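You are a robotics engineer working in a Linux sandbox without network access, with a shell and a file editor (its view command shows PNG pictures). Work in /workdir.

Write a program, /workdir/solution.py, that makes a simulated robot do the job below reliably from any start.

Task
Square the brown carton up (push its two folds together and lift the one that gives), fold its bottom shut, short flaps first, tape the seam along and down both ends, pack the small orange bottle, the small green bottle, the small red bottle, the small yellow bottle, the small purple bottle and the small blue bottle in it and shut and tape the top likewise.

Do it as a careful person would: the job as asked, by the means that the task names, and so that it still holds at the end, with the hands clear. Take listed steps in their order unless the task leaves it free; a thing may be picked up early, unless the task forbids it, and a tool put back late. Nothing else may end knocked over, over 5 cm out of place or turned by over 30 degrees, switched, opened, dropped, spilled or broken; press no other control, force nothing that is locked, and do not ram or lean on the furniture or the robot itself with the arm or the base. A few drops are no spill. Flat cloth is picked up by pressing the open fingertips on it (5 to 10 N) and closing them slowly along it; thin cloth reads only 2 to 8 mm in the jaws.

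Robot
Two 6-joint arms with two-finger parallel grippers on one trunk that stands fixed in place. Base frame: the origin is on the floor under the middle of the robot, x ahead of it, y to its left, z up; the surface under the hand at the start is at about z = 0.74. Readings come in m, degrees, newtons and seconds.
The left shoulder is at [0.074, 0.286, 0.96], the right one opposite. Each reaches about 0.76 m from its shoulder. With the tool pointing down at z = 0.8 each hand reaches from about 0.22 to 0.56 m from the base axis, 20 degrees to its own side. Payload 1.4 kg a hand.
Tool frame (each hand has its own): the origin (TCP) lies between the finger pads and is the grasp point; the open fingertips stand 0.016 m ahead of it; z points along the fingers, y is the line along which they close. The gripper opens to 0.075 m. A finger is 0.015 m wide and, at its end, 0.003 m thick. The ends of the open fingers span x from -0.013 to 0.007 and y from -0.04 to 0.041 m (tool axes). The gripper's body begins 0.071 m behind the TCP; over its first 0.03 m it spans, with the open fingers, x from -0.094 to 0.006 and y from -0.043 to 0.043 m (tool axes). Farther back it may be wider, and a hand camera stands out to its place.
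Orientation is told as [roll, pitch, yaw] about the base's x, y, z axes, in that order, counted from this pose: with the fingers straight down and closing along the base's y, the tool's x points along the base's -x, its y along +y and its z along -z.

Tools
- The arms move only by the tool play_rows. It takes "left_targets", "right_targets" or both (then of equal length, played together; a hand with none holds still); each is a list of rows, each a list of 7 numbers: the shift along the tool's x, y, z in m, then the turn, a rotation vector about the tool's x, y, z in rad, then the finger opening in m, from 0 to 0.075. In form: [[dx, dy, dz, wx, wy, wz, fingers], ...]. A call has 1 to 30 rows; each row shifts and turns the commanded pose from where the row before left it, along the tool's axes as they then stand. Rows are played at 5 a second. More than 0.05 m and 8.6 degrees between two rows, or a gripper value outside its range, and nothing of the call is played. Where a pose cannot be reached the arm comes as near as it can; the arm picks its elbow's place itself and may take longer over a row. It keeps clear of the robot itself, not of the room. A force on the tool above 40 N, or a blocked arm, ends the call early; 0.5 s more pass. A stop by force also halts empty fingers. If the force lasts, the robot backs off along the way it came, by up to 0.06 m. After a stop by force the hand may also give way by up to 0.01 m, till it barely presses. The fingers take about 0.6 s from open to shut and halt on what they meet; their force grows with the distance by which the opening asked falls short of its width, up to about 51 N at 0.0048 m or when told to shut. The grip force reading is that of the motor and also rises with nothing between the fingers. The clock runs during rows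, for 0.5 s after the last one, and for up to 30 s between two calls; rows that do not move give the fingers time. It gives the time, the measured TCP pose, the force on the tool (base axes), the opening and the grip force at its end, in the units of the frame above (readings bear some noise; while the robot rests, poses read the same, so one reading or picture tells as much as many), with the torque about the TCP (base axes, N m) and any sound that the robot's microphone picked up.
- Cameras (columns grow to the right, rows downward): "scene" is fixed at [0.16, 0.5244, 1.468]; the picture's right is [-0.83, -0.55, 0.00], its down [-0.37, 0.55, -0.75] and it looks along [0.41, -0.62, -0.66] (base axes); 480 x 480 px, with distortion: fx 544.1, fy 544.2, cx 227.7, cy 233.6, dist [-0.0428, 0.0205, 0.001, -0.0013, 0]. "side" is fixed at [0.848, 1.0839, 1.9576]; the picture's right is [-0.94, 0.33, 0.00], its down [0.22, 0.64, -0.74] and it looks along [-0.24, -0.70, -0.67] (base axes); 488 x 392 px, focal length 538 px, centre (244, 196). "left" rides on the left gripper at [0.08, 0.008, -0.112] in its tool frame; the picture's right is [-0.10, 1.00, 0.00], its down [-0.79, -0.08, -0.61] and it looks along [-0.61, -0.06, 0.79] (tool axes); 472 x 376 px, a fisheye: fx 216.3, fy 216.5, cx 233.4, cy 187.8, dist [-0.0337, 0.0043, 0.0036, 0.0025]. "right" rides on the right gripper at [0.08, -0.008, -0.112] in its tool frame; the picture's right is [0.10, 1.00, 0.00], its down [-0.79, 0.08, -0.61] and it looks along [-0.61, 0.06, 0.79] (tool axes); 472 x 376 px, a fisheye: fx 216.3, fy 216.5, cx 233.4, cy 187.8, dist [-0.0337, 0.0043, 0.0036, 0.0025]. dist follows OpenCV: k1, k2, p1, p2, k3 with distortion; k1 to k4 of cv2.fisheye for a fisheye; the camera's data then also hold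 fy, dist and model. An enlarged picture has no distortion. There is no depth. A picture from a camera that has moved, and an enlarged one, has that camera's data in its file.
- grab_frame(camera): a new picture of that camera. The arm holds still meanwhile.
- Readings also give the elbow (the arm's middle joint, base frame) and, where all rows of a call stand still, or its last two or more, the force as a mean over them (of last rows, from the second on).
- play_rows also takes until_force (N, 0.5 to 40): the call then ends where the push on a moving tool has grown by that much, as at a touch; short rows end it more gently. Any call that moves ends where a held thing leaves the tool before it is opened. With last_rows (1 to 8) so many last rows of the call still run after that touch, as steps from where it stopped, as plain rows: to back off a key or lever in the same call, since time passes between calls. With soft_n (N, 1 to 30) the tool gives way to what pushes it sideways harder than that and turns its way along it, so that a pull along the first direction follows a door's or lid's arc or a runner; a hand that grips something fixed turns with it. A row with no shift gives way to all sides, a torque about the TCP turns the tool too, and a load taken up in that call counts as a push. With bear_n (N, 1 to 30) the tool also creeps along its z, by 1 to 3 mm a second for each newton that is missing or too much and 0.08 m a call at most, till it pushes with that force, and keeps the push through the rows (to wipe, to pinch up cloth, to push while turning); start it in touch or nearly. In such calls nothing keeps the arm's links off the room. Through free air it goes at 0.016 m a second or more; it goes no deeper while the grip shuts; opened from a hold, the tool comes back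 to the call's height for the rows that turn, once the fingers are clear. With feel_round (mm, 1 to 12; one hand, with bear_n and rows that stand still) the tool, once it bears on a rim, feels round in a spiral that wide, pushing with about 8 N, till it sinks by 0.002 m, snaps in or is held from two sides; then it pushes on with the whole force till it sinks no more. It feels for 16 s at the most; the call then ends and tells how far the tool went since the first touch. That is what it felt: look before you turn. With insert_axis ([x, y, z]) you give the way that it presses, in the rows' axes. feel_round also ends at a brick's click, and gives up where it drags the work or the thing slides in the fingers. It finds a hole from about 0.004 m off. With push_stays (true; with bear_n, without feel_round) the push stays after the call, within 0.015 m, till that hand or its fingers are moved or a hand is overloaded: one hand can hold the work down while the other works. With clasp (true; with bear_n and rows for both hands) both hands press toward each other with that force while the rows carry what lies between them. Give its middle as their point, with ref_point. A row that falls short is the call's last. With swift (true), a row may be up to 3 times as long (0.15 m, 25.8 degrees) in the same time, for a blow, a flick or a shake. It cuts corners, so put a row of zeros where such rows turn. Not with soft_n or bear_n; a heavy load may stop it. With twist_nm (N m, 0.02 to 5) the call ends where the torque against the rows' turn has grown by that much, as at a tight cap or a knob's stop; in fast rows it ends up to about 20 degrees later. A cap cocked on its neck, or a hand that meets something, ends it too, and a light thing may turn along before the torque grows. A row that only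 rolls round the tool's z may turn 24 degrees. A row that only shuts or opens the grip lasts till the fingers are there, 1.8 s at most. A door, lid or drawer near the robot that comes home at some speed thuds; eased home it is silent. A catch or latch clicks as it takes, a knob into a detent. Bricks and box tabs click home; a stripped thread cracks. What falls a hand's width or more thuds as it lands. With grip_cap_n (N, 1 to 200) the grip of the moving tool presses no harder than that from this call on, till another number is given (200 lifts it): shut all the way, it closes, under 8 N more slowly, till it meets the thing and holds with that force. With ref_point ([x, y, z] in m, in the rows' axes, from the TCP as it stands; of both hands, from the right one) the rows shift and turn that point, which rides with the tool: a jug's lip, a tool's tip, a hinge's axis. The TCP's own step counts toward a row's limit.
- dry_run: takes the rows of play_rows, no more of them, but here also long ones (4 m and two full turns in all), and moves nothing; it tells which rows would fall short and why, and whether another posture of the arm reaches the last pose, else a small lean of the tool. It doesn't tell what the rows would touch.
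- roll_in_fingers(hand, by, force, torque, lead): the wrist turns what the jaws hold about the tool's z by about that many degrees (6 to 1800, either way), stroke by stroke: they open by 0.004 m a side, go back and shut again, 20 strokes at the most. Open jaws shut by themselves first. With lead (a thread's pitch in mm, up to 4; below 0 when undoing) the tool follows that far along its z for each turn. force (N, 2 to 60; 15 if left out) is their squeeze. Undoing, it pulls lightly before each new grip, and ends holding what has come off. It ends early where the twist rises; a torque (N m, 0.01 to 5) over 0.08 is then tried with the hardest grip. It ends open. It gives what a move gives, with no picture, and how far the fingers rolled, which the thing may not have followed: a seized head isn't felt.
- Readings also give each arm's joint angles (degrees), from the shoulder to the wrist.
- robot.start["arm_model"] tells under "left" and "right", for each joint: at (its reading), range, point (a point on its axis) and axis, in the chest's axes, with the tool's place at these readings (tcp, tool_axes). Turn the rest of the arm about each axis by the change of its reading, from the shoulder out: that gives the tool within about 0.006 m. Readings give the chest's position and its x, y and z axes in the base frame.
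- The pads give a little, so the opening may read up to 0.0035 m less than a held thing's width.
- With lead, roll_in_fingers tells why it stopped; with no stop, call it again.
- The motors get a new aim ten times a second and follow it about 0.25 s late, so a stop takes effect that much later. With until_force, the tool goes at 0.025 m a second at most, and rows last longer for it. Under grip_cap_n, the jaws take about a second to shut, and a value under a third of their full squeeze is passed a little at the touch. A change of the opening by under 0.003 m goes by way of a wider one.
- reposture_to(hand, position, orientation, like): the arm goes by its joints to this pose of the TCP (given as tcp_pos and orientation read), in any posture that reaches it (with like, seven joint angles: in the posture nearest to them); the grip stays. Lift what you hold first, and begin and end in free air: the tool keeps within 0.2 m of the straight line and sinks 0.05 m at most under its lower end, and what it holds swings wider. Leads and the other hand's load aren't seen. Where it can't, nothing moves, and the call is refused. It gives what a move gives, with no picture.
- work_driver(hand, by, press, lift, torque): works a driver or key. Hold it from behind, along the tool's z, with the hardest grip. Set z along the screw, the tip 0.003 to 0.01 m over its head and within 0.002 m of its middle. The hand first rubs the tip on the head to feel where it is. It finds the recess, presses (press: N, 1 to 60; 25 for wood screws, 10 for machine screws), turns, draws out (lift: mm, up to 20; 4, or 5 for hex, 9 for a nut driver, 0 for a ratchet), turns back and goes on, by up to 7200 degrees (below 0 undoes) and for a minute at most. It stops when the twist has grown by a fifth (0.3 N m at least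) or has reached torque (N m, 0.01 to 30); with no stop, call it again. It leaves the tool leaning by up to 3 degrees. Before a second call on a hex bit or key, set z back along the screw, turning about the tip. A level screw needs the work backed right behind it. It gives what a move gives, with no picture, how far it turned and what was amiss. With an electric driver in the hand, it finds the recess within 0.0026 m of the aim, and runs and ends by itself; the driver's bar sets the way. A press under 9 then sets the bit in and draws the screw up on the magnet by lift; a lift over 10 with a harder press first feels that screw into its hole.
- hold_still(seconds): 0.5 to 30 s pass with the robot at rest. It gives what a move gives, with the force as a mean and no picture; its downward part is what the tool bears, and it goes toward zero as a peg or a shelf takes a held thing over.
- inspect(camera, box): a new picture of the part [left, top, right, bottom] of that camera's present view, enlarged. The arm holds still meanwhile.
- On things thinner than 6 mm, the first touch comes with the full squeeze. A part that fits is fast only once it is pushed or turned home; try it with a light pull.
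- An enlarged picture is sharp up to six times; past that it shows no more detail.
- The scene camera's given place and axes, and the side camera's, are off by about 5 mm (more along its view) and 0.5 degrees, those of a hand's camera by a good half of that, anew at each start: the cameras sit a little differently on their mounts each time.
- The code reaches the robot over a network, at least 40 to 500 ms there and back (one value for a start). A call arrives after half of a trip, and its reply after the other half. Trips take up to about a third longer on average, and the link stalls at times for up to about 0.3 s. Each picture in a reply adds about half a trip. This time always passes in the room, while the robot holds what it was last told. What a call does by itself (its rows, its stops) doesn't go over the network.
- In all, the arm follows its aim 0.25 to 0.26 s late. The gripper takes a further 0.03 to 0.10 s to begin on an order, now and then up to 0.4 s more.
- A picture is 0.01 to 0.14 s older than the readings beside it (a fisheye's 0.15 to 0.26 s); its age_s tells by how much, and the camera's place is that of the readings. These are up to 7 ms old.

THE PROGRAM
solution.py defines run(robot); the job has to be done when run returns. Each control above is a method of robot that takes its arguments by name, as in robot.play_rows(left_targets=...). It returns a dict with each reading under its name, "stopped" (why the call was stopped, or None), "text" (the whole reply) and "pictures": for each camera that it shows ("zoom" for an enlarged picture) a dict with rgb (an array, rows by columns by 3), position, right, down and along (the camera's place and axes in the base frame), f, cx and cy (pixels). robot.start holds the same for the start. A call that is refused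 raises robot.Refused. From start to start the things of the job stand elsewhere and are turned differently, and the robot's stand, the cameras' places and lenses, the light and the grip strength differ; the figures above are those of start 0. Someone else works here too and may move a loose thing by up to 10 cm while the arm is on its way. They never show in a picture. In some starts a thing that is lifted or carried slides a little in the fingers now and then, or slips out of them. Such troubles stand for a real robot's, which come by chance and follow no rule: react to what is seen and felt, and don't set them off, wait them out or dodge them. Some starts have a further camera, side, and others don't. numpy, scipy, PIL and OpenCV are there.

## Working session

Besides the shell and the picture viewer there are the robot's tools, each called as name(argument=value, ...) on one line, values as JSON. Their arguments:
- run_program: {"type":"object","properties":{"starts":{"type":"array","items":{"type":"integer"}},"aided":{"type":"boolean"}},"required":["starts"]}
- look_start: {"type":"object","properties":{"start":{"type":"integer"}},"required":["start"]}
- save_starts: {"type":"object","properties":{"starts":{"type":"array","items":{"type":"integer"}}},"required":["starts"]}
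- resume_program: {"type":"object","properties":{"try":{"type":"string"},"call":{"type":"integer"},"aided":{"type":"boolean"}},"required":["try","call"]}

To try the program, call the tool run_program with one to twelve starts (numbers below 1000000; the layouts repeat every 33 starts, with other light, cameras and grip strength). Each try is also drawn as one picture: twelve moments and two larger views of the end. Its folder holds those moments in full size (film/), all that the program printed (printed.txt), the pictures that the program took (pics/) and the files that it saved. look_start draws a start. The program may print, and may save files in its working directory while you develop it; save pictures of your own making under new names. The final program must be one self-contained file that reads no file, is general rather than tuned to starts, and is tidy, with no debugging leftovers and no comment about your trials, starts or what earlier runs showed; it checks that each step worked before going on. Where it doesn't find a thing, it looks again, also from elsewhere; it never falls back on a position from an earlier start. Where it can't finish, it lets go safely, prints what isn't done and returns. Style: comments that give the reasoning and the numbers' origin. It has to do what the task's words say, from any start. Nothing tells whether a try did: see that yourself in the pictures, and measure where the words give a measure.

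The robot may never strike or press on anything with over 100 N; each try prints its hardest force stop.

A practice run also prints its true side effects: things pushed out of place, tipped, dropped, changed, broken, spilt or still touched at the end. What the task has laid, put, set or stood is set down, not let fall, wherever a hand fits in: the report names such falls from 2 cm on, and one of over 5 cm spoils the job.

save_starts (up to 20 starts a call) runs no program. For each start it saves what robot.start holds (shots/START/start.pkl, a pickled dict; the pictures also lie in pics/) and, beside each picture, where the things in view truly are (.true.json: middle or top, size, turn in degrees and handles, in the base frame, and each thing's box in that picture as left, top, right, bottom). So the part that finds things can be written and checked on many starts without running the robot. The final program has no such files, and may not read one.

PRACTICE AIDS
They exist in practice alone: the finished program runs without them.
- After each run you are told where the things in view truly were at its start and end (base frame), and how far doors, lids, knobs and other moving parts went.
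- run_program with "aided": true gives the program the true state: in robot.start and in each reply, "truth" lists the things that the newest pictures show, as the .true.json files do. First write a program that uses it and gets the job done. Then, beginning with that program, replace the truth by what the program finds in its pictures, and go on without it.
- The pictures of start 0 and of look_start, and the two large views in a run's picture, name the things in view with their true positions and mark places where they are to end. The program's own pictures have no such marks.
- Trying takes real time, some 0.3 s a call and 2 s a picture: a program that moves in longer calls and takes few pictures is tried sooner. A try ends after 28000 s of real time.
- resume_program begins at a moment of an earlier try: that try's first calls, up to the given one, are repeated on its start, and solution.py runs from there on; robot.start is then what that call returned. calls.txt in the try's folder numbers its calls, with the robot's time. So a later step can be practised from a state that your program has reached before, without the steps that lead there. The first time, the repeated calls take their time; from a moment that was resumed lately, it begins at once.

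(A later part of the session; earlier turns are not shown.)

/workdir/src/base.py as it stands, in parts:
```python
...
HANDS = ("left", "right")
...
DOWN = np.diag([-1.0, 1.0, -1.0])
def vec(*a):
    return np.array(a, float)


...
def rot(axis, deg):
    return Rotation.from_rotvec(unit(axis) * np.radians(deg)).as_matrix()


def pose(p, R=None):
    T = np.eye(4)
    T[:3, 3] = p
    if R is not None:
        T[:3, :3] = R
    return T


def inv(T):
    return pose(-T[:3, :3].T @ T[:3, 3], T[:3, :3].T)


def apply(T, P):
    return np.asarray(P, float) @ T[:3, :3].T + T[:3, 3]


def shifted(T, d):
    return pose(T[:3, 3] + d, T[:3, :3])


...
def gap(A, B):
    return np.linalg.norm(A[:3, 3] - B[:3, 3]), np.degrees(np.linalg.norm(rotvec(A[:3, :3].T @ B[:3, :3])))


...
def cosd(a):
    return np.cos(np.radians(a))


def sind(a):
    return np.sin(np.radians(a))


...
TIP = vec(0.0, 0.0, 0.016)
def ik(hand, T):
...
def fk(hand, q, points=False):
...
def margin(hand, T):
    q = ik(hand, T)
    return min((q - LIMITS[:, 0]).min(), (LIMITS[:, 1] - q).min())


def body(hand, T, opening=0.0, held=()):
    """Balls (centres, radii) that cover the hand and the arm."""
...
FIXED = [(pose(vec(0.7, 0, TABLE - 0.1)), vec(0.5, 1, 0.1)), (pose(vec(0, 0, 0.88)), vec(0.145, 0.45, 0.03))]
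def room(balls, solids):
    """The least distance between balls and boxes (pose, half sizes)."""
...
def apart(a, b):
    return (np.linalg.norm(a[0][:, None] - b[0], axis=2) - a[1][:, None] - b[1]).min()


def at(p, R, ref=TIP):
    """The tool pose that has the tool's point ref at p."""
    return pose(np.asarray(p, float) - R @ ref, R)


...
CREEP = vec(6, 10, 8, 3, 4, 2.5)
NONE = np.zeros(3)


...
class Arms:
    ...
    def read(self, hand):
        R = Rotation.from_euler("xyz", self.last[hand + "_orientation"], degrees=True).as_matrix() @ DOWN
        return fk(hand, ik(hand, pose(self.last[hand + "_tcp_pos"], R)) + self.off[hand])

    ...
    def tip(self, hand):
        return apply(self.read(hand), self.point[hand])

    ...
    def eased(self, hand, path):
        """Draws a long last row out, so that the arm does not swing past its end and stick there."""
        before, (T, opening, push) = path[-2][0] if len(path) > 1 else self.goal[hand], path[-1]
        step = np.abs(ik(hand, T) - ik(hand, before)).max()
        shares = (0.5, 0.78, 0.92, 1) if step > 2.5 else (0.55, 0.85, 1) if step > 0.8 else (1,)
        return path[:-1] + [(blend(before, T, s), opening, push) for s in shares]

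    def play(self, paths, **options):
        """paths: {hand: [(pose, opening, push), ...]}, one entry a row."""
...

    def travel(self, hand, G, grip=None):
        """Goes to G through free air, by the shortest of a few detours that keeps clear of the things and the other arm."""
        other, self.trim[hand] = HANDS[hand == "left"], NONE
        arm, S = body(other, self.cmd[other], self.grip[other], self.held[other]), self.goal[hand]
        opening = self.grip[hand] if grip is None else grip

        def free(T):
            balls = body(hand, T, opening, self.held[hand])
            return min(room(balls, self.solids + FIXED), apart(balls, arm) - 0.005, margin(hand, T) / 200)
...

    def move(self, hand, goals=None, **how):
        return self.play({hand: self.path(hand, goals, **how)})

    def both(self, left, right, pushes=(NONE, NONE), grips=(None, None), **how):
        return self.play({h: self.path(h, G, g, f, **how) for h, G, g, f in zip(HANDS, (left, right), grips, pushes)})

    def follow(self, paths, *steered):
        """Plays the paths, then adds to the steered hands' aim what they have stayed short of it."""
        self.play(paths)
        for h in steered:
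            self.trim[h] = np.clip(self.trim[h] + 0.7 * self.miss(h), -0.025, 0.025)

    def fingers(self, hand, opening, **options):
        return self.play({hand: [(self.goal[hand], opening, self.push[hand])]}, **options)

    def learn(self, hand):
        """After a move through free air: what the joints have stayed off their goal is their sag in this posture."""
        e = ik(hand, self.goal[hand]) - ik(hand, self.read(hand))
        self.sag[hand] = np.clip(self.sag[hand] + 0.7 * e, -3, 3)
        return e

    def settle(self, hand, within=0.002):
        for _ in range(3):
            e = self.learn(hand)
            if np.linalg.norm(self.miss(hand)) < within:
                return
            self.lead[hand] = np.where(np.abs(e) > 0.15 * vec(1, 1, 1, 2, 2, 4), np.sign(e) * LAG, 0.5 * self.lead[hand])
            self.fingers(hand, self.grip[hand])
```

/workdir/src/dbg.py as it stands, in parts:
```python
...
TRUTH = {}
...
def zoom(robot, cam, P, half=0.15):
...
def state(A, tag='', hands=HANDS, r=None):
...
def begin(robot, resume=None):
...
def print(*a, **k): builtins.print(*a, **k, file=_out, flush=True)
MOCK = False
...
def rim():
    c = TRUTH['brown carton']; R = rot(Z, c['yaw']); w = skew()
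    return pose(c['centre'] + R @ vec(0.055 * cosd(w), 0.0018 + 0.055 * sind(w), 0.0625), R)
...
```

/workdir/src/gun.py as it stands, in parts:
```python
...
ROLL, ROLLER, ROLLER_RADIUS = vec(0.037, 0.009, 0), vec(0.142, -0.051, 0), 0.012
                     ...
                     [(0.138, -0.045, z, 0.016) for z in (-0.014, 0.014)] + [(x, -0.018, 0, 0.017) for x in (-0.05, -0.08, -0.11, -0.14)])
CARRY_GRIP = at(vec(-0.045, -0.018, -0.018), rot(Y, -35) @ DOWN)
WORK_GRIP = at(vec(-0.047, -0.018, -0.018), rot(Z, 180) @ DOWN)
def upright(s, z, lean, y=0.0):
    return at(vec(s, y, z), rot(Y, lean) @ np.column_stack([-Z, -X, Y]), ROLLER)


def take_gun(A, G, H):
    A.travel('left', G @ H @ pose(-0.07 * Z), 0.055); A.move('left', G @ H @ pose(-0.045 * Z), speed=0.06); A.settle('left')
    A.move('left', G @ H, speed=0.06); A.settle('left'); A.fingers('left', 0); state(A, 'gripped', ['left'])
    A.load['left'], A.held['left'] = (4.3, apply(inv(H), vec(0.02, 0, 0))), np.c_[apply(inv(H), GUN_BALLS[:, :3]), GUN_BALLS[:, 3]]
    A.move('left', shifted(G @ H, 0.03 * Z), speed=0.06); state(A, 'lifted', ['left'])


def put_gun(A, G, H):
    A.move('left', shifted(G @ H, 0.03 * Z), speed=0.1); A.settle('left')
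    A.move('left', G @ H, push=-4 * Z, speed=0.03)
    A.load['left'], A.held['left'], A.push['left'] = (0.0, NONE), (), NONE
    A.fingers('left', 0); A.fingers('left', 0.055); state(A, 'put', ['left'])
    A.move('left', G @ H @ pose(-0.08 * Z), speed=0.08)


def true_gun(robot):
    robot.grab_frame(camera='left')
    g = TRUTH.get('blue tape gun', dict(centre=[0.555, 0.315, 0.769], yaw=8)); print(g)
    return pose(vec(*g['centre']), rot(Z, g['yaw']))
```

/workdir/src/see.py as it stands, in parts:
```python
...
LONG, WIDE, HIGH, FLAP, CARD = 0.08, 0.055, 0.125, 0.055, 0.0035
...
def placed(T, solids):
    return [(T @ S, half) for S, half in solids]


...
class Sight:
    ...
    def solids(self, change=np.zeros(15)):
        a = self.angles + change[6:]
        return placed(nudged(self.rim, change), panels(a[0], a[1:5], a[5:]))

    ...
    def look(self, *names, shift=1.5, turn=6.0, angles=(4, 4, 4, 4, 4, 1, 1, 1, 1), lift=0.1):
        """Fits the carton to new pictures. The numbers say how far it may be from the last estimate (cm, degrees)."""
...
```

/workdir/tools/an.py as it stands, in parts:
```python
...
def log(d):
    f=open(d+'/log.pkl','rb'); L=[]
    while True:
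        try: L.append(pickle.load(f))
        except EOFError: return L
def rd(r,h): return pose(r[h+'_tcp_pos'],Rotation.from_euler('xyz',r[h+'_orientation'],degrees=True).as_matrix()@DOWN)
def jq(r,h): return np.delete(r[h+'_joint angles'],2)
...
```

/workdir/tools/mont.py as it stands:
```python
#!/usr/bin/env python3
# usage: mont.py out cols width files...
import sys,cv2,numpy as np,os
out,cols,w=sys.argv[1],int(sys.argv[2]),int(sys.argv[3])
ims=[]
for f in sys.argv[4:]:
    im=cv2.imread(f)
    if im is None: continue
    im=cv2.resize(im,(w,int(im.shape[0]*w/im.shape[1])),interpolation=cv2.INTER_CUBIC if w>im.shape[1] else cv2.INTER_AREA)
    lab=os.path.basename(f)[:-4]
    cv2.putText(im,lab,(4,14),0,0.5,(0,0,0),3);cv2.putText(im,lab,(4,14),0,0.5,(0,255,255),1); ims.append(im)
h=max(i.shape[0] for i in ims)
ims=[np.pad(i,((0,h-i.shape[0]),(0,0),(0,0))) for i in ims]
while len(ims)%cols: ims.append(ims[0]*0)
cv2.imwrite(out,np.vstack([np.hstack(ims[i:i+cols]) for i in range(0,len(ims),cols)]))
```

```bash
cd /workdir; cat $(tools/last 1)/out.txt; tools/show 11 4 380
```

```text
{'name': 'blue tape gun', 'centre': [0.565, 0.363, 0.769], 'size': [0.307, 0.125, 0.058], 'yaw': 2.0, 'tilt': 0, 'foot_top_z': [0.74, 0.798], 'handles': [[0.472, 0.343, 0.769]]}
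gripped #138 | l e(-1 1 -1; 0 0 0) F(-1.7 0.7 1.1) w21.9 | C [0.396, 0.133, 0.858] y-165 t90 bB51 W86 fB40 lB88 rB88
lifted #139 | l e(-3 1 -5; 0 1 0) F(0.2 -0.4 -6.5) w21.9 | C [0.396, 0.133, 0.858] y-165 t90 bB51 W86 fB40 lB88 rB88 | G [0.562, 0.361, 0.791] y2 t1
put #146 | l e(-1 1 -2; 0 -0 0) F(-0.4 -0.2 1.2) w54.9 | C [0.396, 0.133, 0.858] y-165 t90 bB51 W86 fB40 lB88 rB88
   limit left [   6.   49.   53.   78.   90. -119.]
{'name': 'blue tape gun', 'centre': [0.57, 0.332, 0.769], 'size': [0.307, 0.125, 0.058], 'yaw': 55.0, 'tilt': 0, 'foot_top_z': [0.74, 0.798], 'handles': [[0.531, 0.246, 0.769]]}
[0.5678 0.3378 0.769 ]
   tight travel left 3 [-10, -7]
   limit left [   6.   50.   56.   74.   90. -119.]
gripped #158 | l e(0 1 -3; 0 0 1) F(1.1 0.4 4.5) w22.0 | C [0.407, 0.117, 0.858] y-173 t90 bB51 W86 fB40 lB88 rB88
lifted #159 | l e(-2 1 -9; 1 1 1) F(1.0 0.0 -4.5) w21.9 | C [0.407, 0.117, 0.858] y-173 t90 bB51 W86 fB40 lB88 rB88 | G [0.571, 0.329, 0.789] y56 t2
  look#161 s q[0.45] K(0.409 0.064 0.922; -172) 88 89 90 50 45 1 1 1 1 err(-4 4 2; 1)
  look#163 r q[0.87] K(0.406 0.059 0.922; -171) 87 89 88 49 42 1 1 1 1 err(-5 12 2; -2) [-0.7  0.1 -0.1  2.3 -1.1 -0.6]
above #166 | r e(1 -1 -1; -0 0 0) F(0.1 0.6 -0.3) w70.3 | C [0.406, 0.104, 0.858] y-169 t90 bB51 W87 fB40 lB88 rB88 | G [0.569, 0.328, 0.921] y56 t1
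press #167 | r e(-7 -3 -1; -0 2 -1) F(-0.9 -0.5 11.4) w48.8 | C [0.409, 0.093, 0.858] y-169 t90 bB51 W87 fB58 fT3 lB88 rB88 | G [0.569, 0.328, 0.921] y56 t1
press #168 | r e(-7 -2 5; 0 2 -1) F(-2.4 -1.8 21.6) w39.8 | C [0.401, 0.092, 0.858] y-159 t90 bB52 W86 fB60 lB88 rB88 | G [0.569, 0.328, 0.921] y56 t1
press #169 | r e(-7 -1 5; -0 3 -1) F(-4.2 -2.2 23.0) w39.8 | C [0.401, 0.092, 0.858] y-159 t90 bB52 W86 fB60 lB88 rB88 | G [0.569, 0.328, 0.921] y56 t1
!! 288.3 stopped in row 12 (right hand): the arm was blocked (hand on something outside); the commanded  []
```

View /workdir/v/a.png

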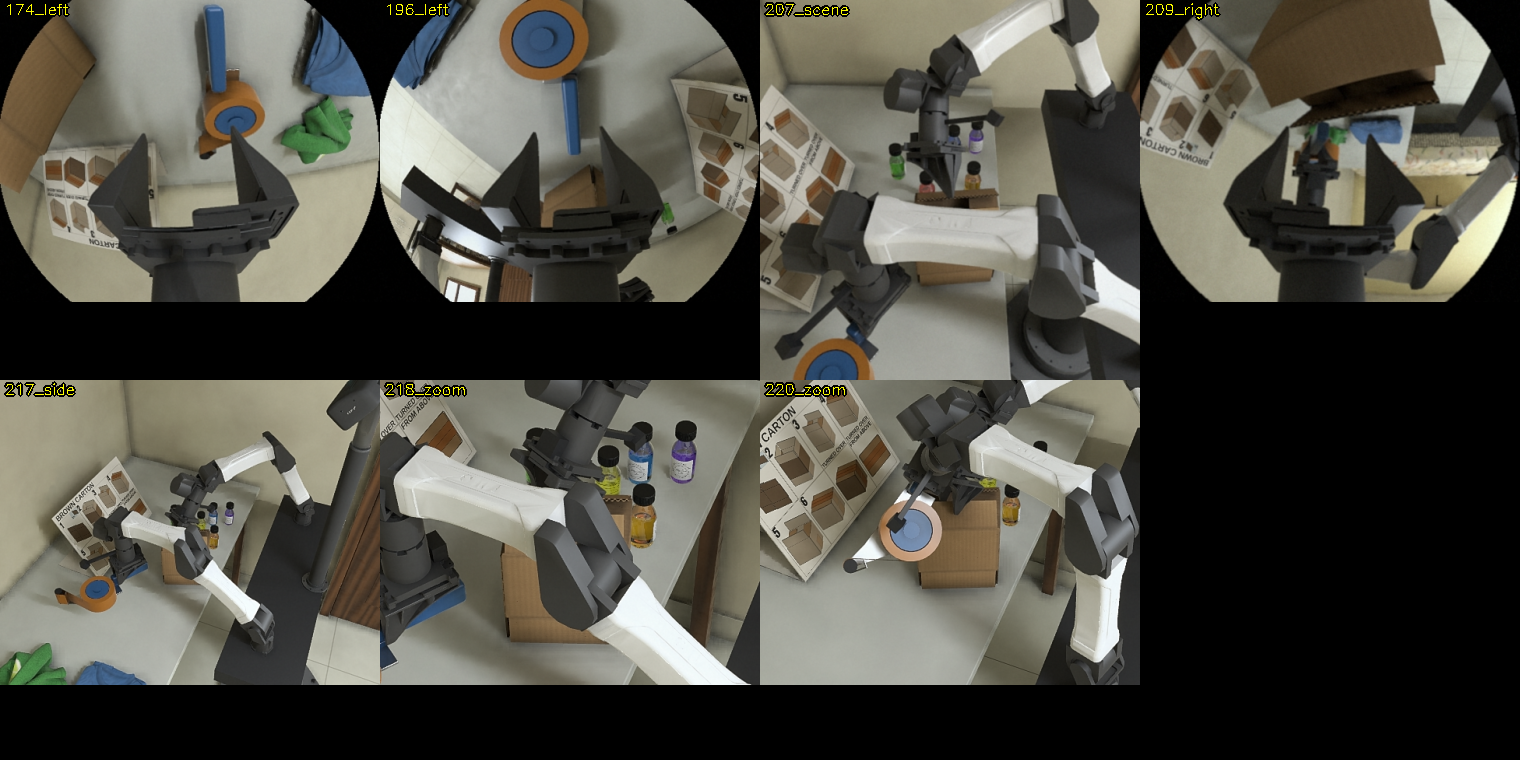

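```bash
cd /workdir/tools; python3 - <<'E'
from an import *
L=log('/workdir/runs/033_start26')
for l in L:
    r=l['reply']; c=l['truth']['brown carton']
    if 'left_tcp_pos' in r and l['n']>145: print(l['n'],c['centre'],c['yaw'],r['left_tcp_pos'],r['right_tcp_pos'],round(1000*apart(body('left',rd(r,'left'),.02),body('right',rd(r,'right'),.04))))
l=[l for l in L if l['reply'].get('stopped')][0]; print(l['reply']['text'][:900]); print(gap(l['arms']['cmd']['right'],rd(l['reply'],'right')), ik('right',l['arms']['cmd']['right'])-jq(l['reply'],'right'))
E
cd ..; python3 tools/mont.py v/a.png 3 500 runs/033_start26/L163_right.png runs/033_start26/L161_scene.png $(ls runs/033_start26/film/* | tail -1)
```

```text
146 [0.396, 0.133, 0.858] -165.0 [0.5573, 0.2807, 0.7629] [0.4211, 0.0612, 0.9941] 127
147 [0.405, 0.118, 0.858] -172.0 [0.5294, 0.245, 0.824] [0.4212, 0.0612, 0.994] 95
148 [0.407, 0.117, 0.858] -173.0 [0.5286, 0.2456, 0.8837] [0.4213, 0.0612, 0.9943] 74
149 [0.407, 0.117, 0.858] -173.0 [0.5576, 0.2886, 0.8993] [0.4215, 0.0611, 0.9952] 146
150 [0.407, 0.117, 0.858] -173.0 [0.5579, 0.2886, 0.8993] [0.4215, 0.0611, 0.9954] 146
152 [0.407, 0.117, 0.858] -173.0 [0.565, 0.2829, 0.834] [0.4216, 0.0611, 0.9957] 160
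153 [0.407, 0.117, 0.858] -173.0 [0.5633, 0.2832, 0.8131] [0.4214, 0.061, 0.996] 156
154 [0.407, 0.117, 0.858] -173.0 [0.5599, 0.2832, 0.8109] [0.4214, 0.061, 0.9961] 155
155 [0.407, 0.117, 0.858] -173.0 [0.5665, 0.2823, 0.8154] [0.4215, 0.061, 0.9962] 156
156 [0.407, 0.117, 0.858] -173.0 [0.5658, 0.2822, 0.8118] [0.4215, 0.061, 0.9963] 155
157 [0.407, 0.117, 0.858] -173.0 [0.5649, 0.2818, 0.7657] [0.4215, 0.061, 0.9965] 145
158 [0.407, 0.117, 0.858] -173.0 [0.5638, 0.2819, 0.7641] [0.4219, 0.061, 0.9965] 144
159 [0.407, 0.117, 0.858] -173.0 [0.5614, 0.2818, 0.788] [0.4219, 0.061, 0.9967] 148
160 [0.407, 0.117, 0.858] -173.0 [0.5604, 0.2818, 0.9178] [0.4219, 0.061, 0.997] 141
162 [0.406, 0.104, 0.858] -169.0 [0.5595, 0.2817, 0.9179] [0.4267, 0.0698, 1.0037] 126
164 [0.406, 0.104, 0.858] -169.0 [0.5596, 0.2815, 0.918] [0.4236, 0.0637, 0.9889] 138
165 [0.406, 0.104, 0.858] -169.0 [0.5597, 0.2815, 0.918] [0.4235, 0.0622, 0.9909] 138
166 [0.406, 0.104, 0.858] -169.0 [0.5598, 0.2814, 0.918] [0.4259, 0.0598, 0.9938] 139
167 [0.409, 0.093, 0.858] -169.0 [0.5599, 0.2813, 0.918] [0.4187, 0.0584, 0.9616] 150
168 [0.401, 0.092, 0.858] -159.0 [0.5597, 0.2812, 0.9181] [0.4189, 0.0599, 0.9541] 147
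169 [0.401, 0.092, 0.858] -159.0 [0.5598, 0.2812, 0.9181] [0.4192, 0.0602, 0.9497] 145
172 [0.404, 0.087, 0.858] -156.0 [0.4554, 0.1277, 1.0715] [0.4264, 0.062, 0.9614] 28
time_s: 288.3
left_tcp_pos: [0.4554, 0.1277, 1.0715]
left_orientation: [35.0, -34.0, -102.8]
left_ft_force: [-1.1, 1.8, -2.1]
left_moment: [-0.81, 0.03, -0.22]
left_grip_width: 0.0219
left_grip_force: 56.0
left_joint angles: [19.9, 2.5, 0.0, 92.3, 42.6, 67.5, -63.0]
left_elbow: [0.09, 0.2891, 1.224]
right_tcp_pos: [0.4264, 0.062, 0.9614]
right_orientation: [0.5, -41.3, 61.4]
right_ft_force: [0.6, -1.8, 3.6]
right_moment: [0.33, 0.29, -0.05]
right_grip_width: 0.0387
right_grip_force: 1.1
right_joint angles: [41.6, 28.1, 0.0, 80.3, 32.2, 76.6, -15.2]
right_elbow: [0.168, -0.2039, 1.193]
left joints allow a turn about the tool's z of: [50.0, -190.0]
the right forearm leant on something, up to 18 N
chest position: [0.0001, 0.0001, 0.9601]
chest axes: [[1.0, 0.0, -0.0001], [0.0, 1.0, 0.0], [0.0001, 0.0, 1.0]]
stops so far: 2
stopped in row 12 (right hand): the arm was blocked (hand on somethi
(np.float64(0.13056478436320323), np.float64(21.5958078171537)) [-0.171  8.531  5.691  7.452  3.109 -2.138]
```

View /workdir/v/a.png

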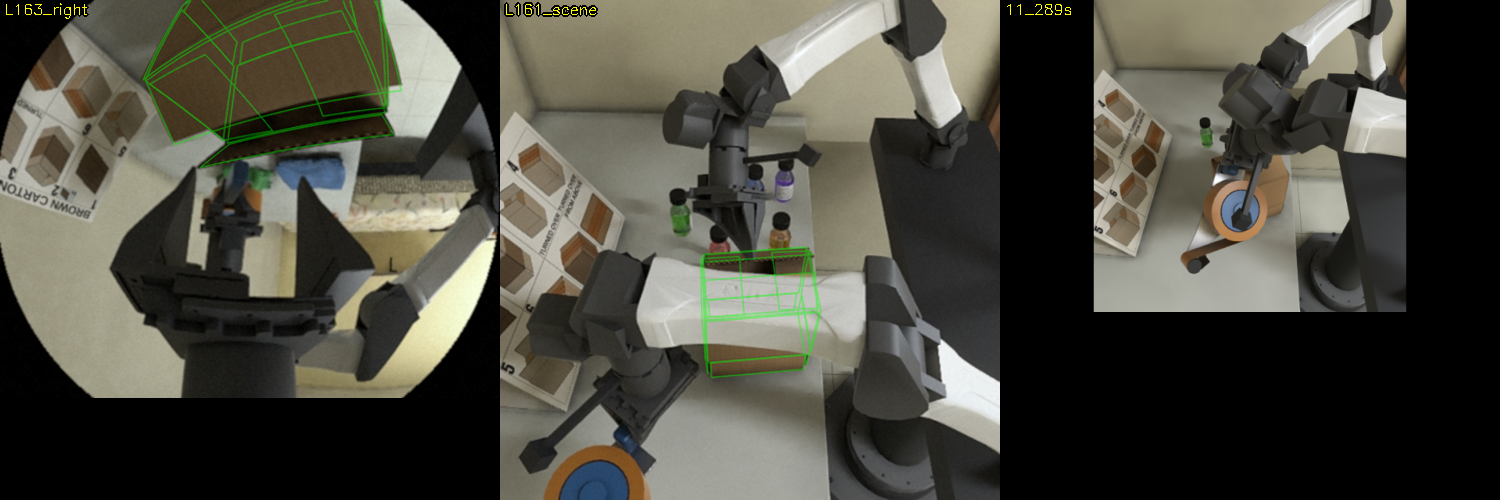

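```bash
cd /workdir; python3 - <<'E'
s=open('src/base.py').read()
a=s.index("    def travel(self"); b=s.index("    def move(self")
s=s[:a]+'''    def freedom(self, hand, opening):
        """A function that tells how far a pose is from the things, from the other arm and from the joints' limits."""
        other = HANDS[hand == "left"]
        # A hand that presses is commanded well beyond its true place, and the robot guards the commanded place too.
        arm = [np.concatenate(both) for both in zip(*(body(other, T[other], self.grip[other], self.held[other]) for T in (self.goal, self.cmd)))]

        def free(T):
            balls = body(hand, T, opening, self.held[hand])
            return vec(room(balls, self.solids), room(balls, FIXED), apart(balls, arm) - 0.01, margin(hand, T) / 250)

        return free

    def travel(self, hand, G, grip=None):
        """Goes to G through free air, by a short detour that keeps clear of the things and the other arm."""
        S, self.trim[hand] = self.goal[hand], NONE
        free = self.freedom(hand, self.grip[hand])
        ends, chance = [(T, free(T) - 0.003) for T in (S, G)], np.random.default_rng(0)
        first, last = ik(hand, S), ik(hand, G)

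        def way(via):
            stops = [first, *via, last]
            return [fk(hand, q) for a, b in zip(stops, stops[1:]) for q in np.linspace(a, b, 2 + int(np.abs((a - b) / STRIDE).max()))[1:]]

        def cost(via, bound):
            length, lack = np.linalg.norm(np.diff([first, *via, last], axis=0) / STRIDE, axis=1).sum(), 0.0
            for T in sorted(way(via), key=lambda T: chance.random()):
                # Close to the two ends no more room is asked for than they have themselves.
                lack = max(lack, (np.min([f + 0.25 * gap(T, E)[0] for E, f in ends], axis=0).clip(max=0.025) - free(T)).max())
                if length + 5000 * lack > bound:
                    break
            return length + 5000 * lack, lack, via

        def exits(T):
            return [ik(hand, shifted(T, d)) for d in (NONE, -0.06 * T[:3, 2], 0.06 * Z, 0.1 * Z - 0.06 * T[:3, 2])]

        best = (1e9,)
        for via in [(p, q) for p in exits(S) for q in exits(G)]:
            best = min(best, cost(np.array(via), best[0]), key=lambda c: c[0])
        for n in range(600):
            if best[1] < n * 1e-5:
                break
            best = min(best, cost(best[2] + chance.normal(size=(2, 6)) * STRIDE * chance.choice((0, 0.7, 2, 5), (2, 1)), best[0]), key=lambda c: c[0])
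        if best[1] > 0.004: print("   tight travel", hand, round(best[1] * 1000), [(f * 1000).round() for _, f in ends])  # DBG
        rows = [(T, self.grip[hand], NONE) for T in way(best[2])]
        self.play({hand: rows if grip is None else self.eased(hand, rows) + [(G, grip, NONE)]})
        self.learn(hand)

'''+s[b:]
s=s.replace("NONE = np.zeros(3)\n","STRIDE = vec(4.5, 4, 5, 7, 7, 7.5)\nNONE = np.zeros(3)\n")
open('src/base.py','w').write(s)
s=open('src/gun.py').read()
s=s.replace("A.move('left', G @ H @ pose(-0.08 * Z), speed=0.08)","A.move('left', shifted(G @ H, 0.07 * Z), speed=0.08)")
s=s.replace("A.travel('left', G @ H @ pose(-0.07 * Z), 0.055); A.move('left', G @ H @ pose(-0.045 * Z), speed=0.06)","A.travel('left', shifted(G @ H, 0.07 * Z), 0.055); A.move('left', shifted(G @ H, 0.045 * Z), speed=0.06)")
s=s.replace("rot(Y, -35) @ DOWN","rot(Y, -25) @ DOWN").replace("CARRY_GRIP = at(vec(-0.045,","CARRY_GRIP = at(vec(-0.052,")
s+='''

def gun_solids(G):
    return placed(G, [(pose(vec(0.065, 0, 0)), vec(0.09, 0.063, 0.029)), (pose(vec(-0.09, -0.018, 0)), vec(0.064, 0.011, 0.016))])
'''
open('src/gun.py','w').write(s)
E
cat > src/e14.py <<'E'

def run(robot):
    robot, A = begin(robot, (33, 139)); S = robot.S
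    try:
        G = pose(vec(0.565, 0.363, 0.769), rot(Z, 2)); H = at(vec(-0.045, -0.018, -0.018), rot(Y, -35) @ DOWN)
        G2 = at(apply(G, ROLL) + vec(-0.03, 0.0, 0), rot(Z, 63), ROLL)
        A.travel('right', shifted(A.goal['right'], vec(-0.03, -0.1, 0.02)))
        print(A.freedom('left', 0.05)(G2 @ H), A.freedom('left', 0.05)(G2 @ WORK_GRIP))
        put_gun(A, G2, H)
        Q = lambda: S.rim @ pose(NONE, rot(Z, 180))
        side = lambda s, a, y, rho, off=0.0: vec(s, y * (WIDE - rho * sind(a) + (CARD + off) * cosd(a)), rho * cosd(a) + (CARD + off) * sind(a))
        force = lambda a, y, f: Q()[:3, :3] @ vec(0, -y * 0.6 * cosd(a), -1) * f
        W = 0.058
        L = lambda a, off=0.0: Q() @ at(side(-0.055, a, 1, 0.04, off), rot(X, -35) @ rot(Y, -25) @ rot(Z, -70) @ DOWN)
        R = lambda a, off=0.0: Q() @ at(side(0.05, a, -1, 0.037, off), rot(Z, 55) @ rot(Y, -38) @ DOWN, TIP + vec(0.004, -W / 2 - 0.001, 0))
        A.solids = S.solids() + gun_solids(G2)
        A.travel('right', shifted(R(51, 0.03), 0.02 * Z), W); A.travel('left', L(40, 0.035), 0); S.look('left', 'right', shift=0.5, turn=2)
        aR, aL = S.angles[3:5]
        A.both(L(aL, 0.008), R(aR, 0.012), speed=0.05); A.settle('left'); A.settle('right'); state(A, 'above')
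        A.both(L(aL), R(aR), (force(aL, 1, 2), force(aR, -1, 2))); state(A, 'touch')
        for ss in np.linspace(0.1, 1.2, 12).reshape(4, 3):
            l, r = np.interp(ss, (0, 0.8), (aL, 90)), np.interp(ss, (0, 1), (aR, 90))
            A.follow({'left': [(L(a), 0, force(a, 1, min(9, 2 + (a - aL) / 2.5))) for a in l], 'right': [(R(a), W, force(a, -1, min(10, 2 + (a - aR) / 2.5))) for a in r]}, *HANDS); state(A, 'press')
        A.trim['left'] = NONE; A.trim['right'] = A.trim['right'] * vec(1, 1, 0)
        A.both(shifted(L(90), 0.03 * Z), None, (NONE, -17 * Z), speed=0.03); state(A, 'held'); zoom(robot, 'side', S.rim[:3, 3], 0.15)
        if not MOCK and min(TRUTH['brown carton %s bottom flap' % h]['now'] for h in ('front', 'back')) < 75: return
        S.angles[3:5] = 90; A.solids = S.solids() + gun_solids(G2)
        A.travel('left', shifted(G2 @ WORK_GRIP, 0.12 * Z), 0.055); G3 = true_gun(robot); print(G2[:3, 3])
        take_gun(A, G2 if MOCK else G3, WORK_GRIP); A.solids = S.solids()
        A.point['left'] = apply(inv(WORK_GRIP), ROLLER)
        U = lambda s, z, lean, y=0.0: Q() @ upright(s, z, lean, y) @ WORK_GRIP
        A.travel('left', U(-0.13, -0.05, -5)); A.settle('left'); state(A, 'before')
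        zoom(robot, 'scene', apply(Q(), -0.06 * X), 0.15); zoom(robot, 'side', apply(Q(), -0.06 * X), 0.2); robot.grab_frame(camera='left'); robot.grab_frame(camera='right'); A.fingers('left', 0); state(A, 'end')
    except Trouble: zoom(robot, 'side', vec(0.42, 0.09, 0.9), 0.3)
E
tools/mk base.py see.py dbg.py gun.py e14.py; cd tools; time python3 mock.py 26
```

```text
[ 0.0016 -0.002   0.2334  0.199 ] [ 0.039  -0.1067  0.2524  0.0293]
{'name': 'blue tape gun', 'centre': [0.562, 0.361, 0.791], 'size': [0.307, 0.125, 0.058], 'yaw': 2.0, 'tilt': 1, 'foot_top_z': [0.759, 0.823], 'handles': [[0.469, 0.341, 0.792]]}
[0.5629 0.3362 0.769 ]
mock 26 ok 65 s 170 calls
real	0m4.015s
user	0m4.109s
sys	0m0.052s
```

```bash
cd /workdir; sed -i 's/vec(-0.03, 0.0, 0), rot(Z, 63)/vec(0.0, 0.005, 0), rot(Z, 63)/' src/e14.py; tools/mk base.py see.py dbg.py gun.py e14.py; cd tools; time python3 mock.py 26
```

```text
[ 0.0297 -0.002   0.2414  0.1838] [ 0.0555 -0.1067  0.258   0.0256]
   tight travel left 24 [array([ 26., 117.,   1., 200.]), array([ 73.,  71., 115., -31.])]
   limit left [   5.   71.   10.   95.   90. -112.]
{'name': 'blue tape gun', 'centre': [0.562, 0.361, 0.791], 'size': [0.307, 0.125, 0.058], 'yaw': 2.0, 'tilt': 1, 'foot_top_z': [0.759, 0.823], 'handles': [[0.469, 0.341, 0.792]]}
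[0.5929 0.3412 0.769 ]
   limit left [   5.   70.   15.   92.   90. -112.]
mock 26 ok 76 s 172 calls
real	0m19.525s
user	0m19.642s
sys	0m0.048s
```

```bash
cd /workdir; sed -i 's/vec(0.0, 0.005, 0), rot(Z, 63)/vec(-0.02, 0.008, 0), rot(Z, 63)/; s/WORK_GRIP, 0.12 \* Z/WORK_GRIP, 0.08 * Z/; s/side(-0.055, a, 1, 0.04, off), rot(X, -35) @ rot(Y, -25) @ rot(Z, -70)/side(-0.055, a, 1, 0.04, off), rot(X, -36) @ rot(Y, -15) @ rot(Z, -90)/' src/e14.py; tools/mk base.py see.py dbg.py gun.py e14.py; cd tools; time python3 mock.py 26
```

```text
[ 0.0143 -0.002   0.2411  0.2029] [ 0.0456 -0.1067  0.2601  0.0251]
{'name': 'blue tape gun', 'centre': [0.562, 0.361, 0.791], 'size': [0.307, 0.125, 0.058], 'yaw': 2.0, 'tilt': 1, 'foot_top_z': [0.759, 0.823], 'handles': [[0.469, 0.341, 0.792]]}
[0.5729 0.3442 0.769 ]
mock 26 ok 72 s 171 calls
real	0m4.628s
user	0m4.729s
sys	0m0.064s
```

resume_program(try="033_start26", call=139, aided=true)

```text
start 26: the program ran to its end; ended at 271 s after 20 calls; force stops 0; side effects: order carton back bottom is still touched; order carton front bottom is still touched; picture: runs/034_start26/film.png
truly, at the start (base frame, m): brown carton middle [0.453, 0.131, 0.742], turned -90.0 degrees; small orange bottle middle [0.37, -0.137, 0.793], turned -54.0 degrees; brown carton inside top [0.397, 0.131, 0.798], turned -90.0 degrees; small green bottle middle [0.567, -0.192, 0.793], turned -57.0 degrees; small red bottle middle [0.482, -0.103, 0.793], turned -4.0 degrees; small yellow bottle middle [0.449, -0.196, 0.793], turned 25.0 degrees; small purple bottle middle [0.359, -0.297, 0.793], turned -174.0 degrees; small blue bottle middle [0.421, -0.268, 0.793], turned 178.0 degrees; brown carton back bottom flap middle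 [0.363, 0.021, 0.749], turned to 0.0 degrees (shut 90.0, open 0.0); brown carton front bottom flap middle [0.363, 0.131, 0.742], turned to 0.0 degrees (shut 90.0, open 0.0); brown carton left bottom flap middle [0.366, 0.156, 0.748], turned to 0.0 degrees (shut 90.0, open 0.0); brown carton back wall middle [0.454, 0.021, 0.749], turned to 178.0 degrees (shut 90.0, open 0.0); brown carton left wall middle [0.453, 0.156, 0.748], turned to 2.0 degrees (shut 90.0, open 0.0); brown carton back top flap middle [0.545, 0.022, 0.749], turned to 0.0 degrees (shut 90.0, open 0.0); brown carton left top flap middle [0.54, 0.157, 0.748], turned to 0.0 degrees (shut 90.0, open 0.0); brown carton front top flap middle [0.544, 0.131, 0.742], turned to 0.0 degrees (shut 90.0, open 0.0)
truly, at the end (base frame, m): brown carton middle [0.397, 0.133, 0.858], turned -163.0 degrees; small orange bottle middle [0.37, -0.137, 0.793], turned -54.0 degrees; brown carton inside top [0.413, 0.079, 0.915], turned -163.0 degrees; small green bottle middle [0.567, -0.192, 0.793], turned -57.0 degrees; small red bottle middle [0.483, -0.102, 0.793], turned -4.0 degrees; small purple bottle middle [0.359, -0.297, 0.793], turned -174.0 degrees; small blue bottle middle [0.421, -0.268, 0.793], turned 178.0 degrees; brown carton back bottom flap middle [0.416, 0.046, 0.934], turned to 62.9 degrees (shut 90.0, open 0.0); brown carton left bottom flap middle [0.461, 0.095, 0.918], turned to 88.4 degrees (shut 90.0, open 0.0); brown carton right bottom flap middle [0.359, 0.061, 0.918], turned to 88.6 degrees (shut 90.0, open 0.0); brown carton front bottom flap middle [0.403, 0.111, 0.937], turned to 54.8 degrees (shut 90.0, open 0.0); brown carton back wall middle [0.423, 0.022, 0.858], turned to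 93.7 degrees (shut 90.0, open 0.0); brown carton right wall middle [0.331, 0.054, 0.858], turned to 86.3 degrees (shut 90.0, open 0.0); brown carton left wall middle [0.488, 0.101, 0.858], turned to 86.3 degrees (shut 90.0, open 0.0); brown carton back top flap middle [0.422, 0.025, 0.767], turned to 5.2 degrees (shut 90.0, open 0.0); brown carton right top flap middle [0.332, 0.054, 0.771], turned to 0.8 degrees (shut 90.0, open 0.0)
truly, parts that move: brown carton back bottom flap turns from 90 (shut) to 0 (open) degrees: 0 at the start, 0 to 63 on the way, 62.9 at the end; brown carton front bottom flap turns from 90 (shut) to 0 (open) degrees: 0 at the start, 0 to 54.8 on the way, 54.8 at the end; brown carton left bottom flap turns from 90 (shut) to 0 (open) degrees: 0 at the start, 0 to 88.4 on the way, 88.4 at the end; brown carton back wall turns from 90 (shut) to 0 (open) degrees: 178 at the start, 93.5 to 178 on the way, 93.7 at the end; brown carton left wall turns from 90 (shut) to 0 (open) degrees: 2 at the start, 2 to 86.5 on the way, 86.3 at the end; brown carton back top flap turns from 90 (shut) to 0 (open) degrees: 0 at the start, 0 to 5.2 on the way, 5.2 at the end; brown carton left top flap turns from 90 (shut) to 0 (open) degrees: 0 at the start, 0 to 1.2 on the way, 1.2 at the end; brown carton front top flap turns from 90 (shut) to 0 (open) degrees: 0 at the start, -1 to 0 on the way, -1 at the end
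```

```bash
cd /workdir; cat $(tools/last 1)/out.txt; tools/show 11 4 380
```

```text
[ 0.0143 -0.002   0.2411  0.2029] [ 0.0456 -0.1067  0.2601  0.0251]
put #145 | l e(-1 -0 -2; 0 -0 0) F(-0.2 0.0 1.5) w54.9 | C [0.396, 0.133, 0.858] y-165 t90 bB51 W86 fB40 lB88 rB88
  look#150 lr q[0.8  0.88] K(0.402 0.082 0.922; -166) 87 89 90 51 40 1 1 1 1 err(-5 4 2; -1) [-0.4  0.2  0.1  2.5  0.8 -1.2] [-1.1 -0.4  0.5  2.3 -1.3 -2.1]
above #153 | l e(-1 -1 -0; 0 -0 -0) F(0.7 -0.5 0.4) w0.0 | r e(-0 0 -0; 0 0 0) F(-2.0 -0.6 -1.2) w57.5 | C [0.396, 0.133, 0.858] y-165 t90 bB51 W86 fB40 lB88 rB88
touch #154 | l e(-4 1 -6; 0 1 -0) F(-0.4 1.4 2.1) w0.0 | r e(-2 -3 -0; -0 0 0) F(-0.6 -1.4 3.3) w57.5 | C [0.396, 0.133, 0.858] y-165 t90 bB59 W86 fB43 lB88 rB88
press #155 | l e(-5 6 -4; 1 2 0) F(-3.4 5.9 14.4) w0.0 | r e(0 -10 -3; -2 1 -0) F(0.4 -5.2 8.3) w57.3 | C [0.395, 0.137, 0.858] y-163 t90 bB63 W86 fB54 lB88 rB89
press #156 | l e(-6 11 3; 2 2 1) F(-6.9 8.2 20.0) w0.0 | r e(1 -14 1; -2 1 -1) F(-0.7 -8.6 15.0) w57.2 | C [0.396, 0.136, 0.858] y-163 t90 bB63 W86 fB54 lB88 rB89
!! 270.0 None ['right arm can: row 1 (row 1: the arm would meet the other arm; short by 0.009 m and 1.0 degrees)']
```

View /workdir/v/a.png

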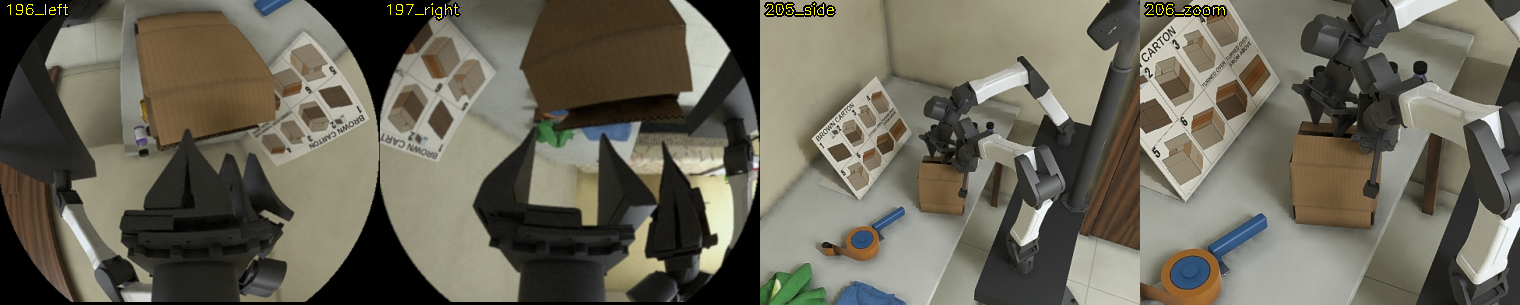

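```bash
cd /workdir; cat > src/e12.py <<'E'

def run(robot):
    robot, A = begin(robot, (34, 156)); S = robot.S
    S.angles[3:5] = 63, 54
    S.look('left', 'right', shift=0.3, turn=2)
    Q = S.rim @ pose(NONE, rot(Z, 180))
    print(apply(inv(Q), A.tip('left')), apply(inv(Q) @ A.read('right'), [TIP + 0.03 * Y, TIP - 0.03 * Y]))
    for h in HANDS: robot.inspect(camera=h, box=[130, 70, 340, 240])
    zoom(robot, 'scene', S.rim[:3, 3], 0.1)
E
tools/mk base.py see.py dbg.py gun.py e12.py
```

```text
(no output)
```

resume_program(try="034_start26", call=156, aided=true)

```text
start 26: the program ran to its end; ended at 271 s after 6 calls; force stops 0; side effects: order carton back bottom is still touched; order carton front bottom is still touched; picture: runs/035_start26/film.png
truly, at the start (base frame, m): brown carton middle [0.453, 0.131, 0.742], turned -90.0 degrees; small orange bottle middle [0.37, -0.137, 0.793], turned -54.0 degrees; brown carton inside top [0.397, 0.131, 0.798], turned -90.0 degrees; small green bottle middle [0.567, -0.192, 0.793], turned -57.0 degrees; small red bottle middle [0.482, -0.103, 0.793], turned -4.0 degrees; small yellow bottle middle [0.449, -0.196, 0.793], turned 25.0 degrees; small purple bottle middle [0.359, -0.297, 0.793], turned -174.0 degrees; small blue bottle middle [0.421, -0.268, 0.793], turned 178.0 degrees; brown carton back bottom flap middle [0.363, 0.021, 0.749], turned to 0.0 degrees (shut 90.0, open 0.0); brown carton front bottom flap middle [0.363, 0.131, 0.742], turned to 0.0 degrees (shut 90.0, open 0.0); brown carton left bottom flap middle [0.366, 0.156, 0.748], turned to 0.0 degrees (shut 90.0, open 0.0); brown carton back wall middle [0.454, 0.021, 0.749], turned to 178.0 degrees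 (shut 90.0, open 0.0); brown carton left wall middle [0.453, 0.156, 0.748], turned to 2.0 degrees (shut 90.0, open 0.0); brown carton back top flap middle [0.545, 0.022, 0.749], turned to 0.0 degrees (shut 90.0, open 0.0); brown carton left top flap middle [0.54, 0.157, 0.748], turned to 0.0 degrees (shut 90.0, open 0.0); brown carton front top flap middle [0.544, 0.131, 0.742], turned to 0.0 degrees (shut 90.0, open 0.0)
truly, at the end (base frame, m): brown carton middle [0.396, 0.136, 0.858], turned -163.0 degrees; small orange bottle middle [0.37, -0.137, 0.793], turned -54.0 degrees; brown carton inside top [0.412, 0.081, 0.915], turned -163.0 degrees; small green bottle middle [0.567, -0.192, 0.793], turned -57.0 degrees; small red bottle middle [0.483, -0.102, 0.793], turned -4.0 degrees; small yellow bottle middle [0.449, -0.196, 0.793], turned 25.0 degrees; small purple bottle middle [0.359, -0.297, 0.793], turned -174.0 degrees; small blue bottle middle [0.421, -0.268, 0.793], turned 178.0 degrees; brown carton back bottom flap middle [0.415, 0.049, 0.934], turned to 63.0 degrees (shut 90.0, open 0.0); brown carton left bottom flap middle [0.46, 0.097, 0.918], turned to 88.4 degrees (shut 90.0, open 0.0); brown carton right bottom flap middle [0.358, 0.063, 0.918], turned to 88.6 degrees (shut 90.0, open 0.0); brown carton front bottom flap middle [0.402, 0.114, 0.937], turned to 54.6 degrees (shut 90.0, open 0.0); brown carton back wall middle [0.422, 0.025, 0.858], turned to 93.7 degrees (shut 90.0, open 0.0); brown carton right wall middle [0.331, 0.057, 0.858], turned to 86.3 degrees (shut 90.0, open 0.0); brown carton left wall middle [0.487, 0.104, 0.858], turned to 86.3 degrees (shut 90.0, open 0.0); brown carton back top flap middle [0.422, 0.026, 0.768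], turned to 2.1 degrees (shut 90.0, open 0.0)
truly, parts that move: brown carton back bottom flap turns from 90 (shut) to 0 (open) degrees: 0 at the start, 0 to 63 on the way, 63 at the end; brown carton front bottom flap turns from 90 (shut) to 0 (open) degrees: 0 at the start, 0 to 54.6 on the way, 54.6 at the end; brown carton left bottom flap turns from 90 (shut) to 0 (open) degrees: 0 at the start, 0 to 88.4 on the way, 88.4 at the end; brown carton back wall turns from 90 (shut) to 0 (open) degrees: 178 at the start, 93.5 to 178 on the way, 93.7 at the end; brown carton left wall turns from 90 (shut) to 0 (open) degrees: 2 at the start, 2 to 86.5 on the way, 86.3 at the end; brown carton back top flap turns from 90 (shut) to 0 (open) degrees: 0 at the start, 0 to 2.1 on the way, 2.1 at the end; brown carton left top flap turns from 90 (shut) to 0 (open) degrees: 0 at the start, 0 to 1.2 on the way, 1.2 at the end; brown carton front top flap turns from 90 (shut) to 0 (open) degrees: 0 at the start, -1 to 0 on the way, -1 at the end
```

```bash
cd /workdir; cat $(tools/last 1)/out.txt; tools/show 3 3 520
```

```text
  look#158 lr q[0.78 0.82] K(0.402 0.082 0.922; -163) 87 89 90 64 58 1 1 1 1 err(-8 1 1; -0) [-0.5 -0.  -0.4  2.8  0.9 -1.6] [-1.3 -0.6  0.5  2.8 -0.6 -2.1]
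[-0.0554  0.0298  0.02  ] [[ 0.0012 -0.0016  0.0183]
 [ 0.0478 -0.0394  0.0186]]
```

View /workdir/v/a.png

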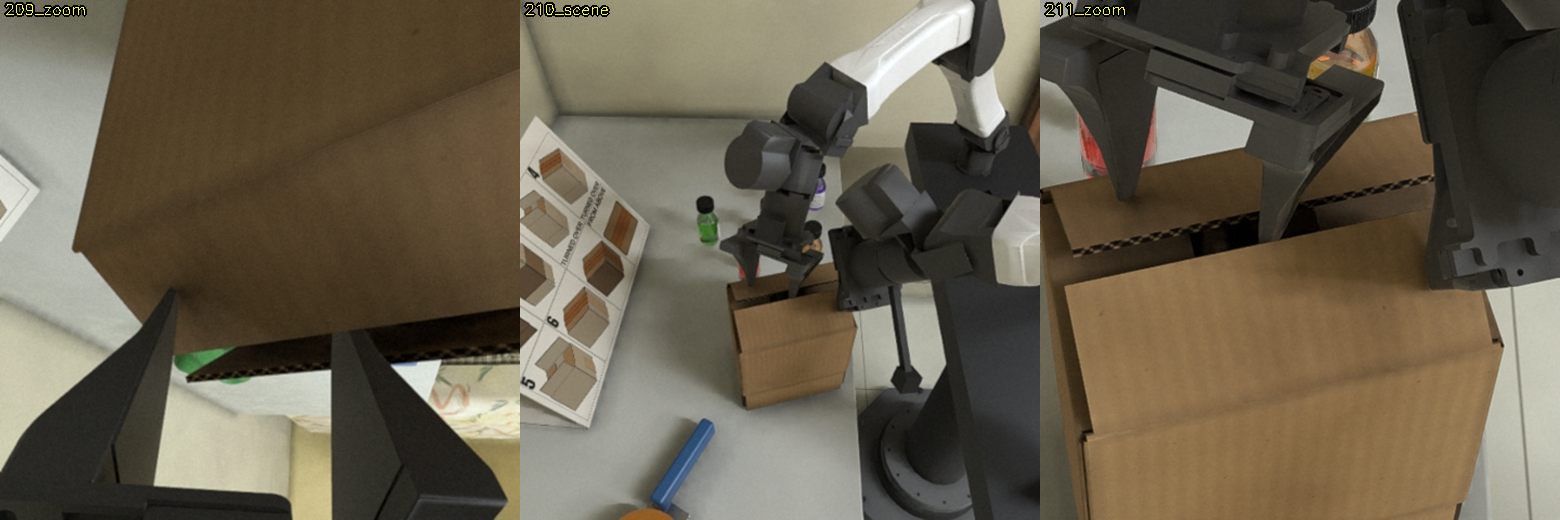

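```bash
cd /workdir
cat > src/e14.py <<'E'

def run(robot):
    robot, A = begin(robot, (34, 153)); S = robot.S
    try:
        G = pose(vec(0.565, 0.363, 0.769), rot(Z, 2))
        G2 = at(apply(G, ROLL) + vec(-0.02, 0.008, 0), rot(Z, 63), ROLL)
        Q = lambda: S.rim @ pose(NONE, rot(Z, 180))
        side = lambda s, a, y, rho, off=0.0: vec(s, y * (WIDE - rho * sind(a) + (CARD + off) * cosd(a)), rho * cosd(a) + (CARD + off) * sind(a))
        force = lambda a, y, f: Q()[:3, :3] @ vec(0, -y * 0.5 * cosd(a), -1) * f
        W = 0.072
        L = lambda a, off=0.0: Q() @ at(side(-0.055, a, 1, 0.043, off), rot(X, -36) @ rot(Y, -15) @ rot(Z, -90) @ DOWN, TIP + 0.002 * X)
        R = lambda a, off=0.0: Q() @ at(side(0.06, a, -1, 0.036, off), rot(Z, 55) @ rot(Y, -36) @ DOWN, TIP + vec(0.004, -W / 2 - 0.001, 0))
        aR, aL = S.angles[3:5]
        A.both(L(aL, 0.008), shifted(R(aR, 0.012), 0.02 * Z), grips=(0, W), speed=0.05); A.settle('left')
        A.move('left', L(aL), push=force(aL, 1, 2)); state(A, 'touch')
        for ss in np.linspace(0.1, 1.1, 9).reshape(3, 3):
            A.follow({'left': [(L(a), 0, force(a, 1, min(9, 2 + (a - aL) / 2.5))) for a in np.interp(ss, (0, 1), (aL, 90))]}, 'left'); state(A, 'press', ['left'])
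        S.angles[4] = 90; S.look('right', shift=0.7, turn=4); aR = S.angles[3]
        A.move('right', R(aR, 0.008), speed=0.05); A.settle('right'); A.move('right', R(aR), push=force(aR, -1, 2))
        for ss in np.linspace(0.1, 1.1, 9).reshape(3, 3):
            A.follow({'right': [(R(a), W, force(a, -1, min(10, 2 + (a - aR) / 2.5))) for a in np.interp(ss, (0, 1), (aR, 90))]}, 'right'); state(A, 'press', ['right'])
        A.trim['left'] = NONE; A.trim['right'] = NONE
        A.both(shifted(L(90), 0.03 * Z), None, (NONE, -17 * Z), speed=0.03); state(A, 'held'); zoom(robot, 'side', S.rim[:3, 3], 0.15)
        if not MOCK and min(TRUTH['brown carton %s bottom flap' % h]['now'] for h in ('front', 'back')) < 75: return
        S.angles[3:5] = 90; A.solids = S.solids() + gun_solids(G2)
        A.travel('left', shifted(G2 @ WORK_GRIP, 0.08 * Z), 0.055); G3 = true_gun(robot); print(G2[:3, 3])
        take_gun(A, G2 if MOCK else G3, WORK_GRIP); A.solids = S.solids()
        A.point['left'] = apply(inv(WORK_GRIP), ROLLER)
        U = lambda s, z, lean, y=0.0: Q() @ upright(s, z, lean, y) @ WORK_GRIP
        A.travel('left', U(-0.13, -0.05, -5)); A.settle('left'); state(A, 'before')
        zoom(robot, 'scene', apply(Q(), -0.06 * X), 0.15); zoom(robot, 'side', apply(Q(), -0.06 * X), 0.2); robot.grab_frame(camera='left'); robot.grab_frame(camera='right'); A.fingers('left', 0); state(A, 'end')
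    except Trouble: zoom(robot, 'side', vec(0.42, 0.09, 0.9), 0.3)
E
tools/mk base.py see.py dbg.py gun.py e14.py; cd tools; time python3 mock.py 26
```

```text
   call 157 after press: arms 8 mm apart
   call 158 after press: arms 8 mm apart
   call 159 after press: arms 8 mm apart
{'name': 'blue tape gun', 'centre': [0.576, 0.338, 0.769], 'size': [0.307, 0.125, 0.058], 'yaw': 63.0, 'tilt': 0, 'foot_top_z': [0.74, 0.798], 'handles': [[0.548, 0.247, 0.769]]}
[0.5729 0.3442 0.769 ]
mock 26 ok 48 s 180 calls
real	0m5.867s
user	0m5.770s
sys	0m0.100s
```

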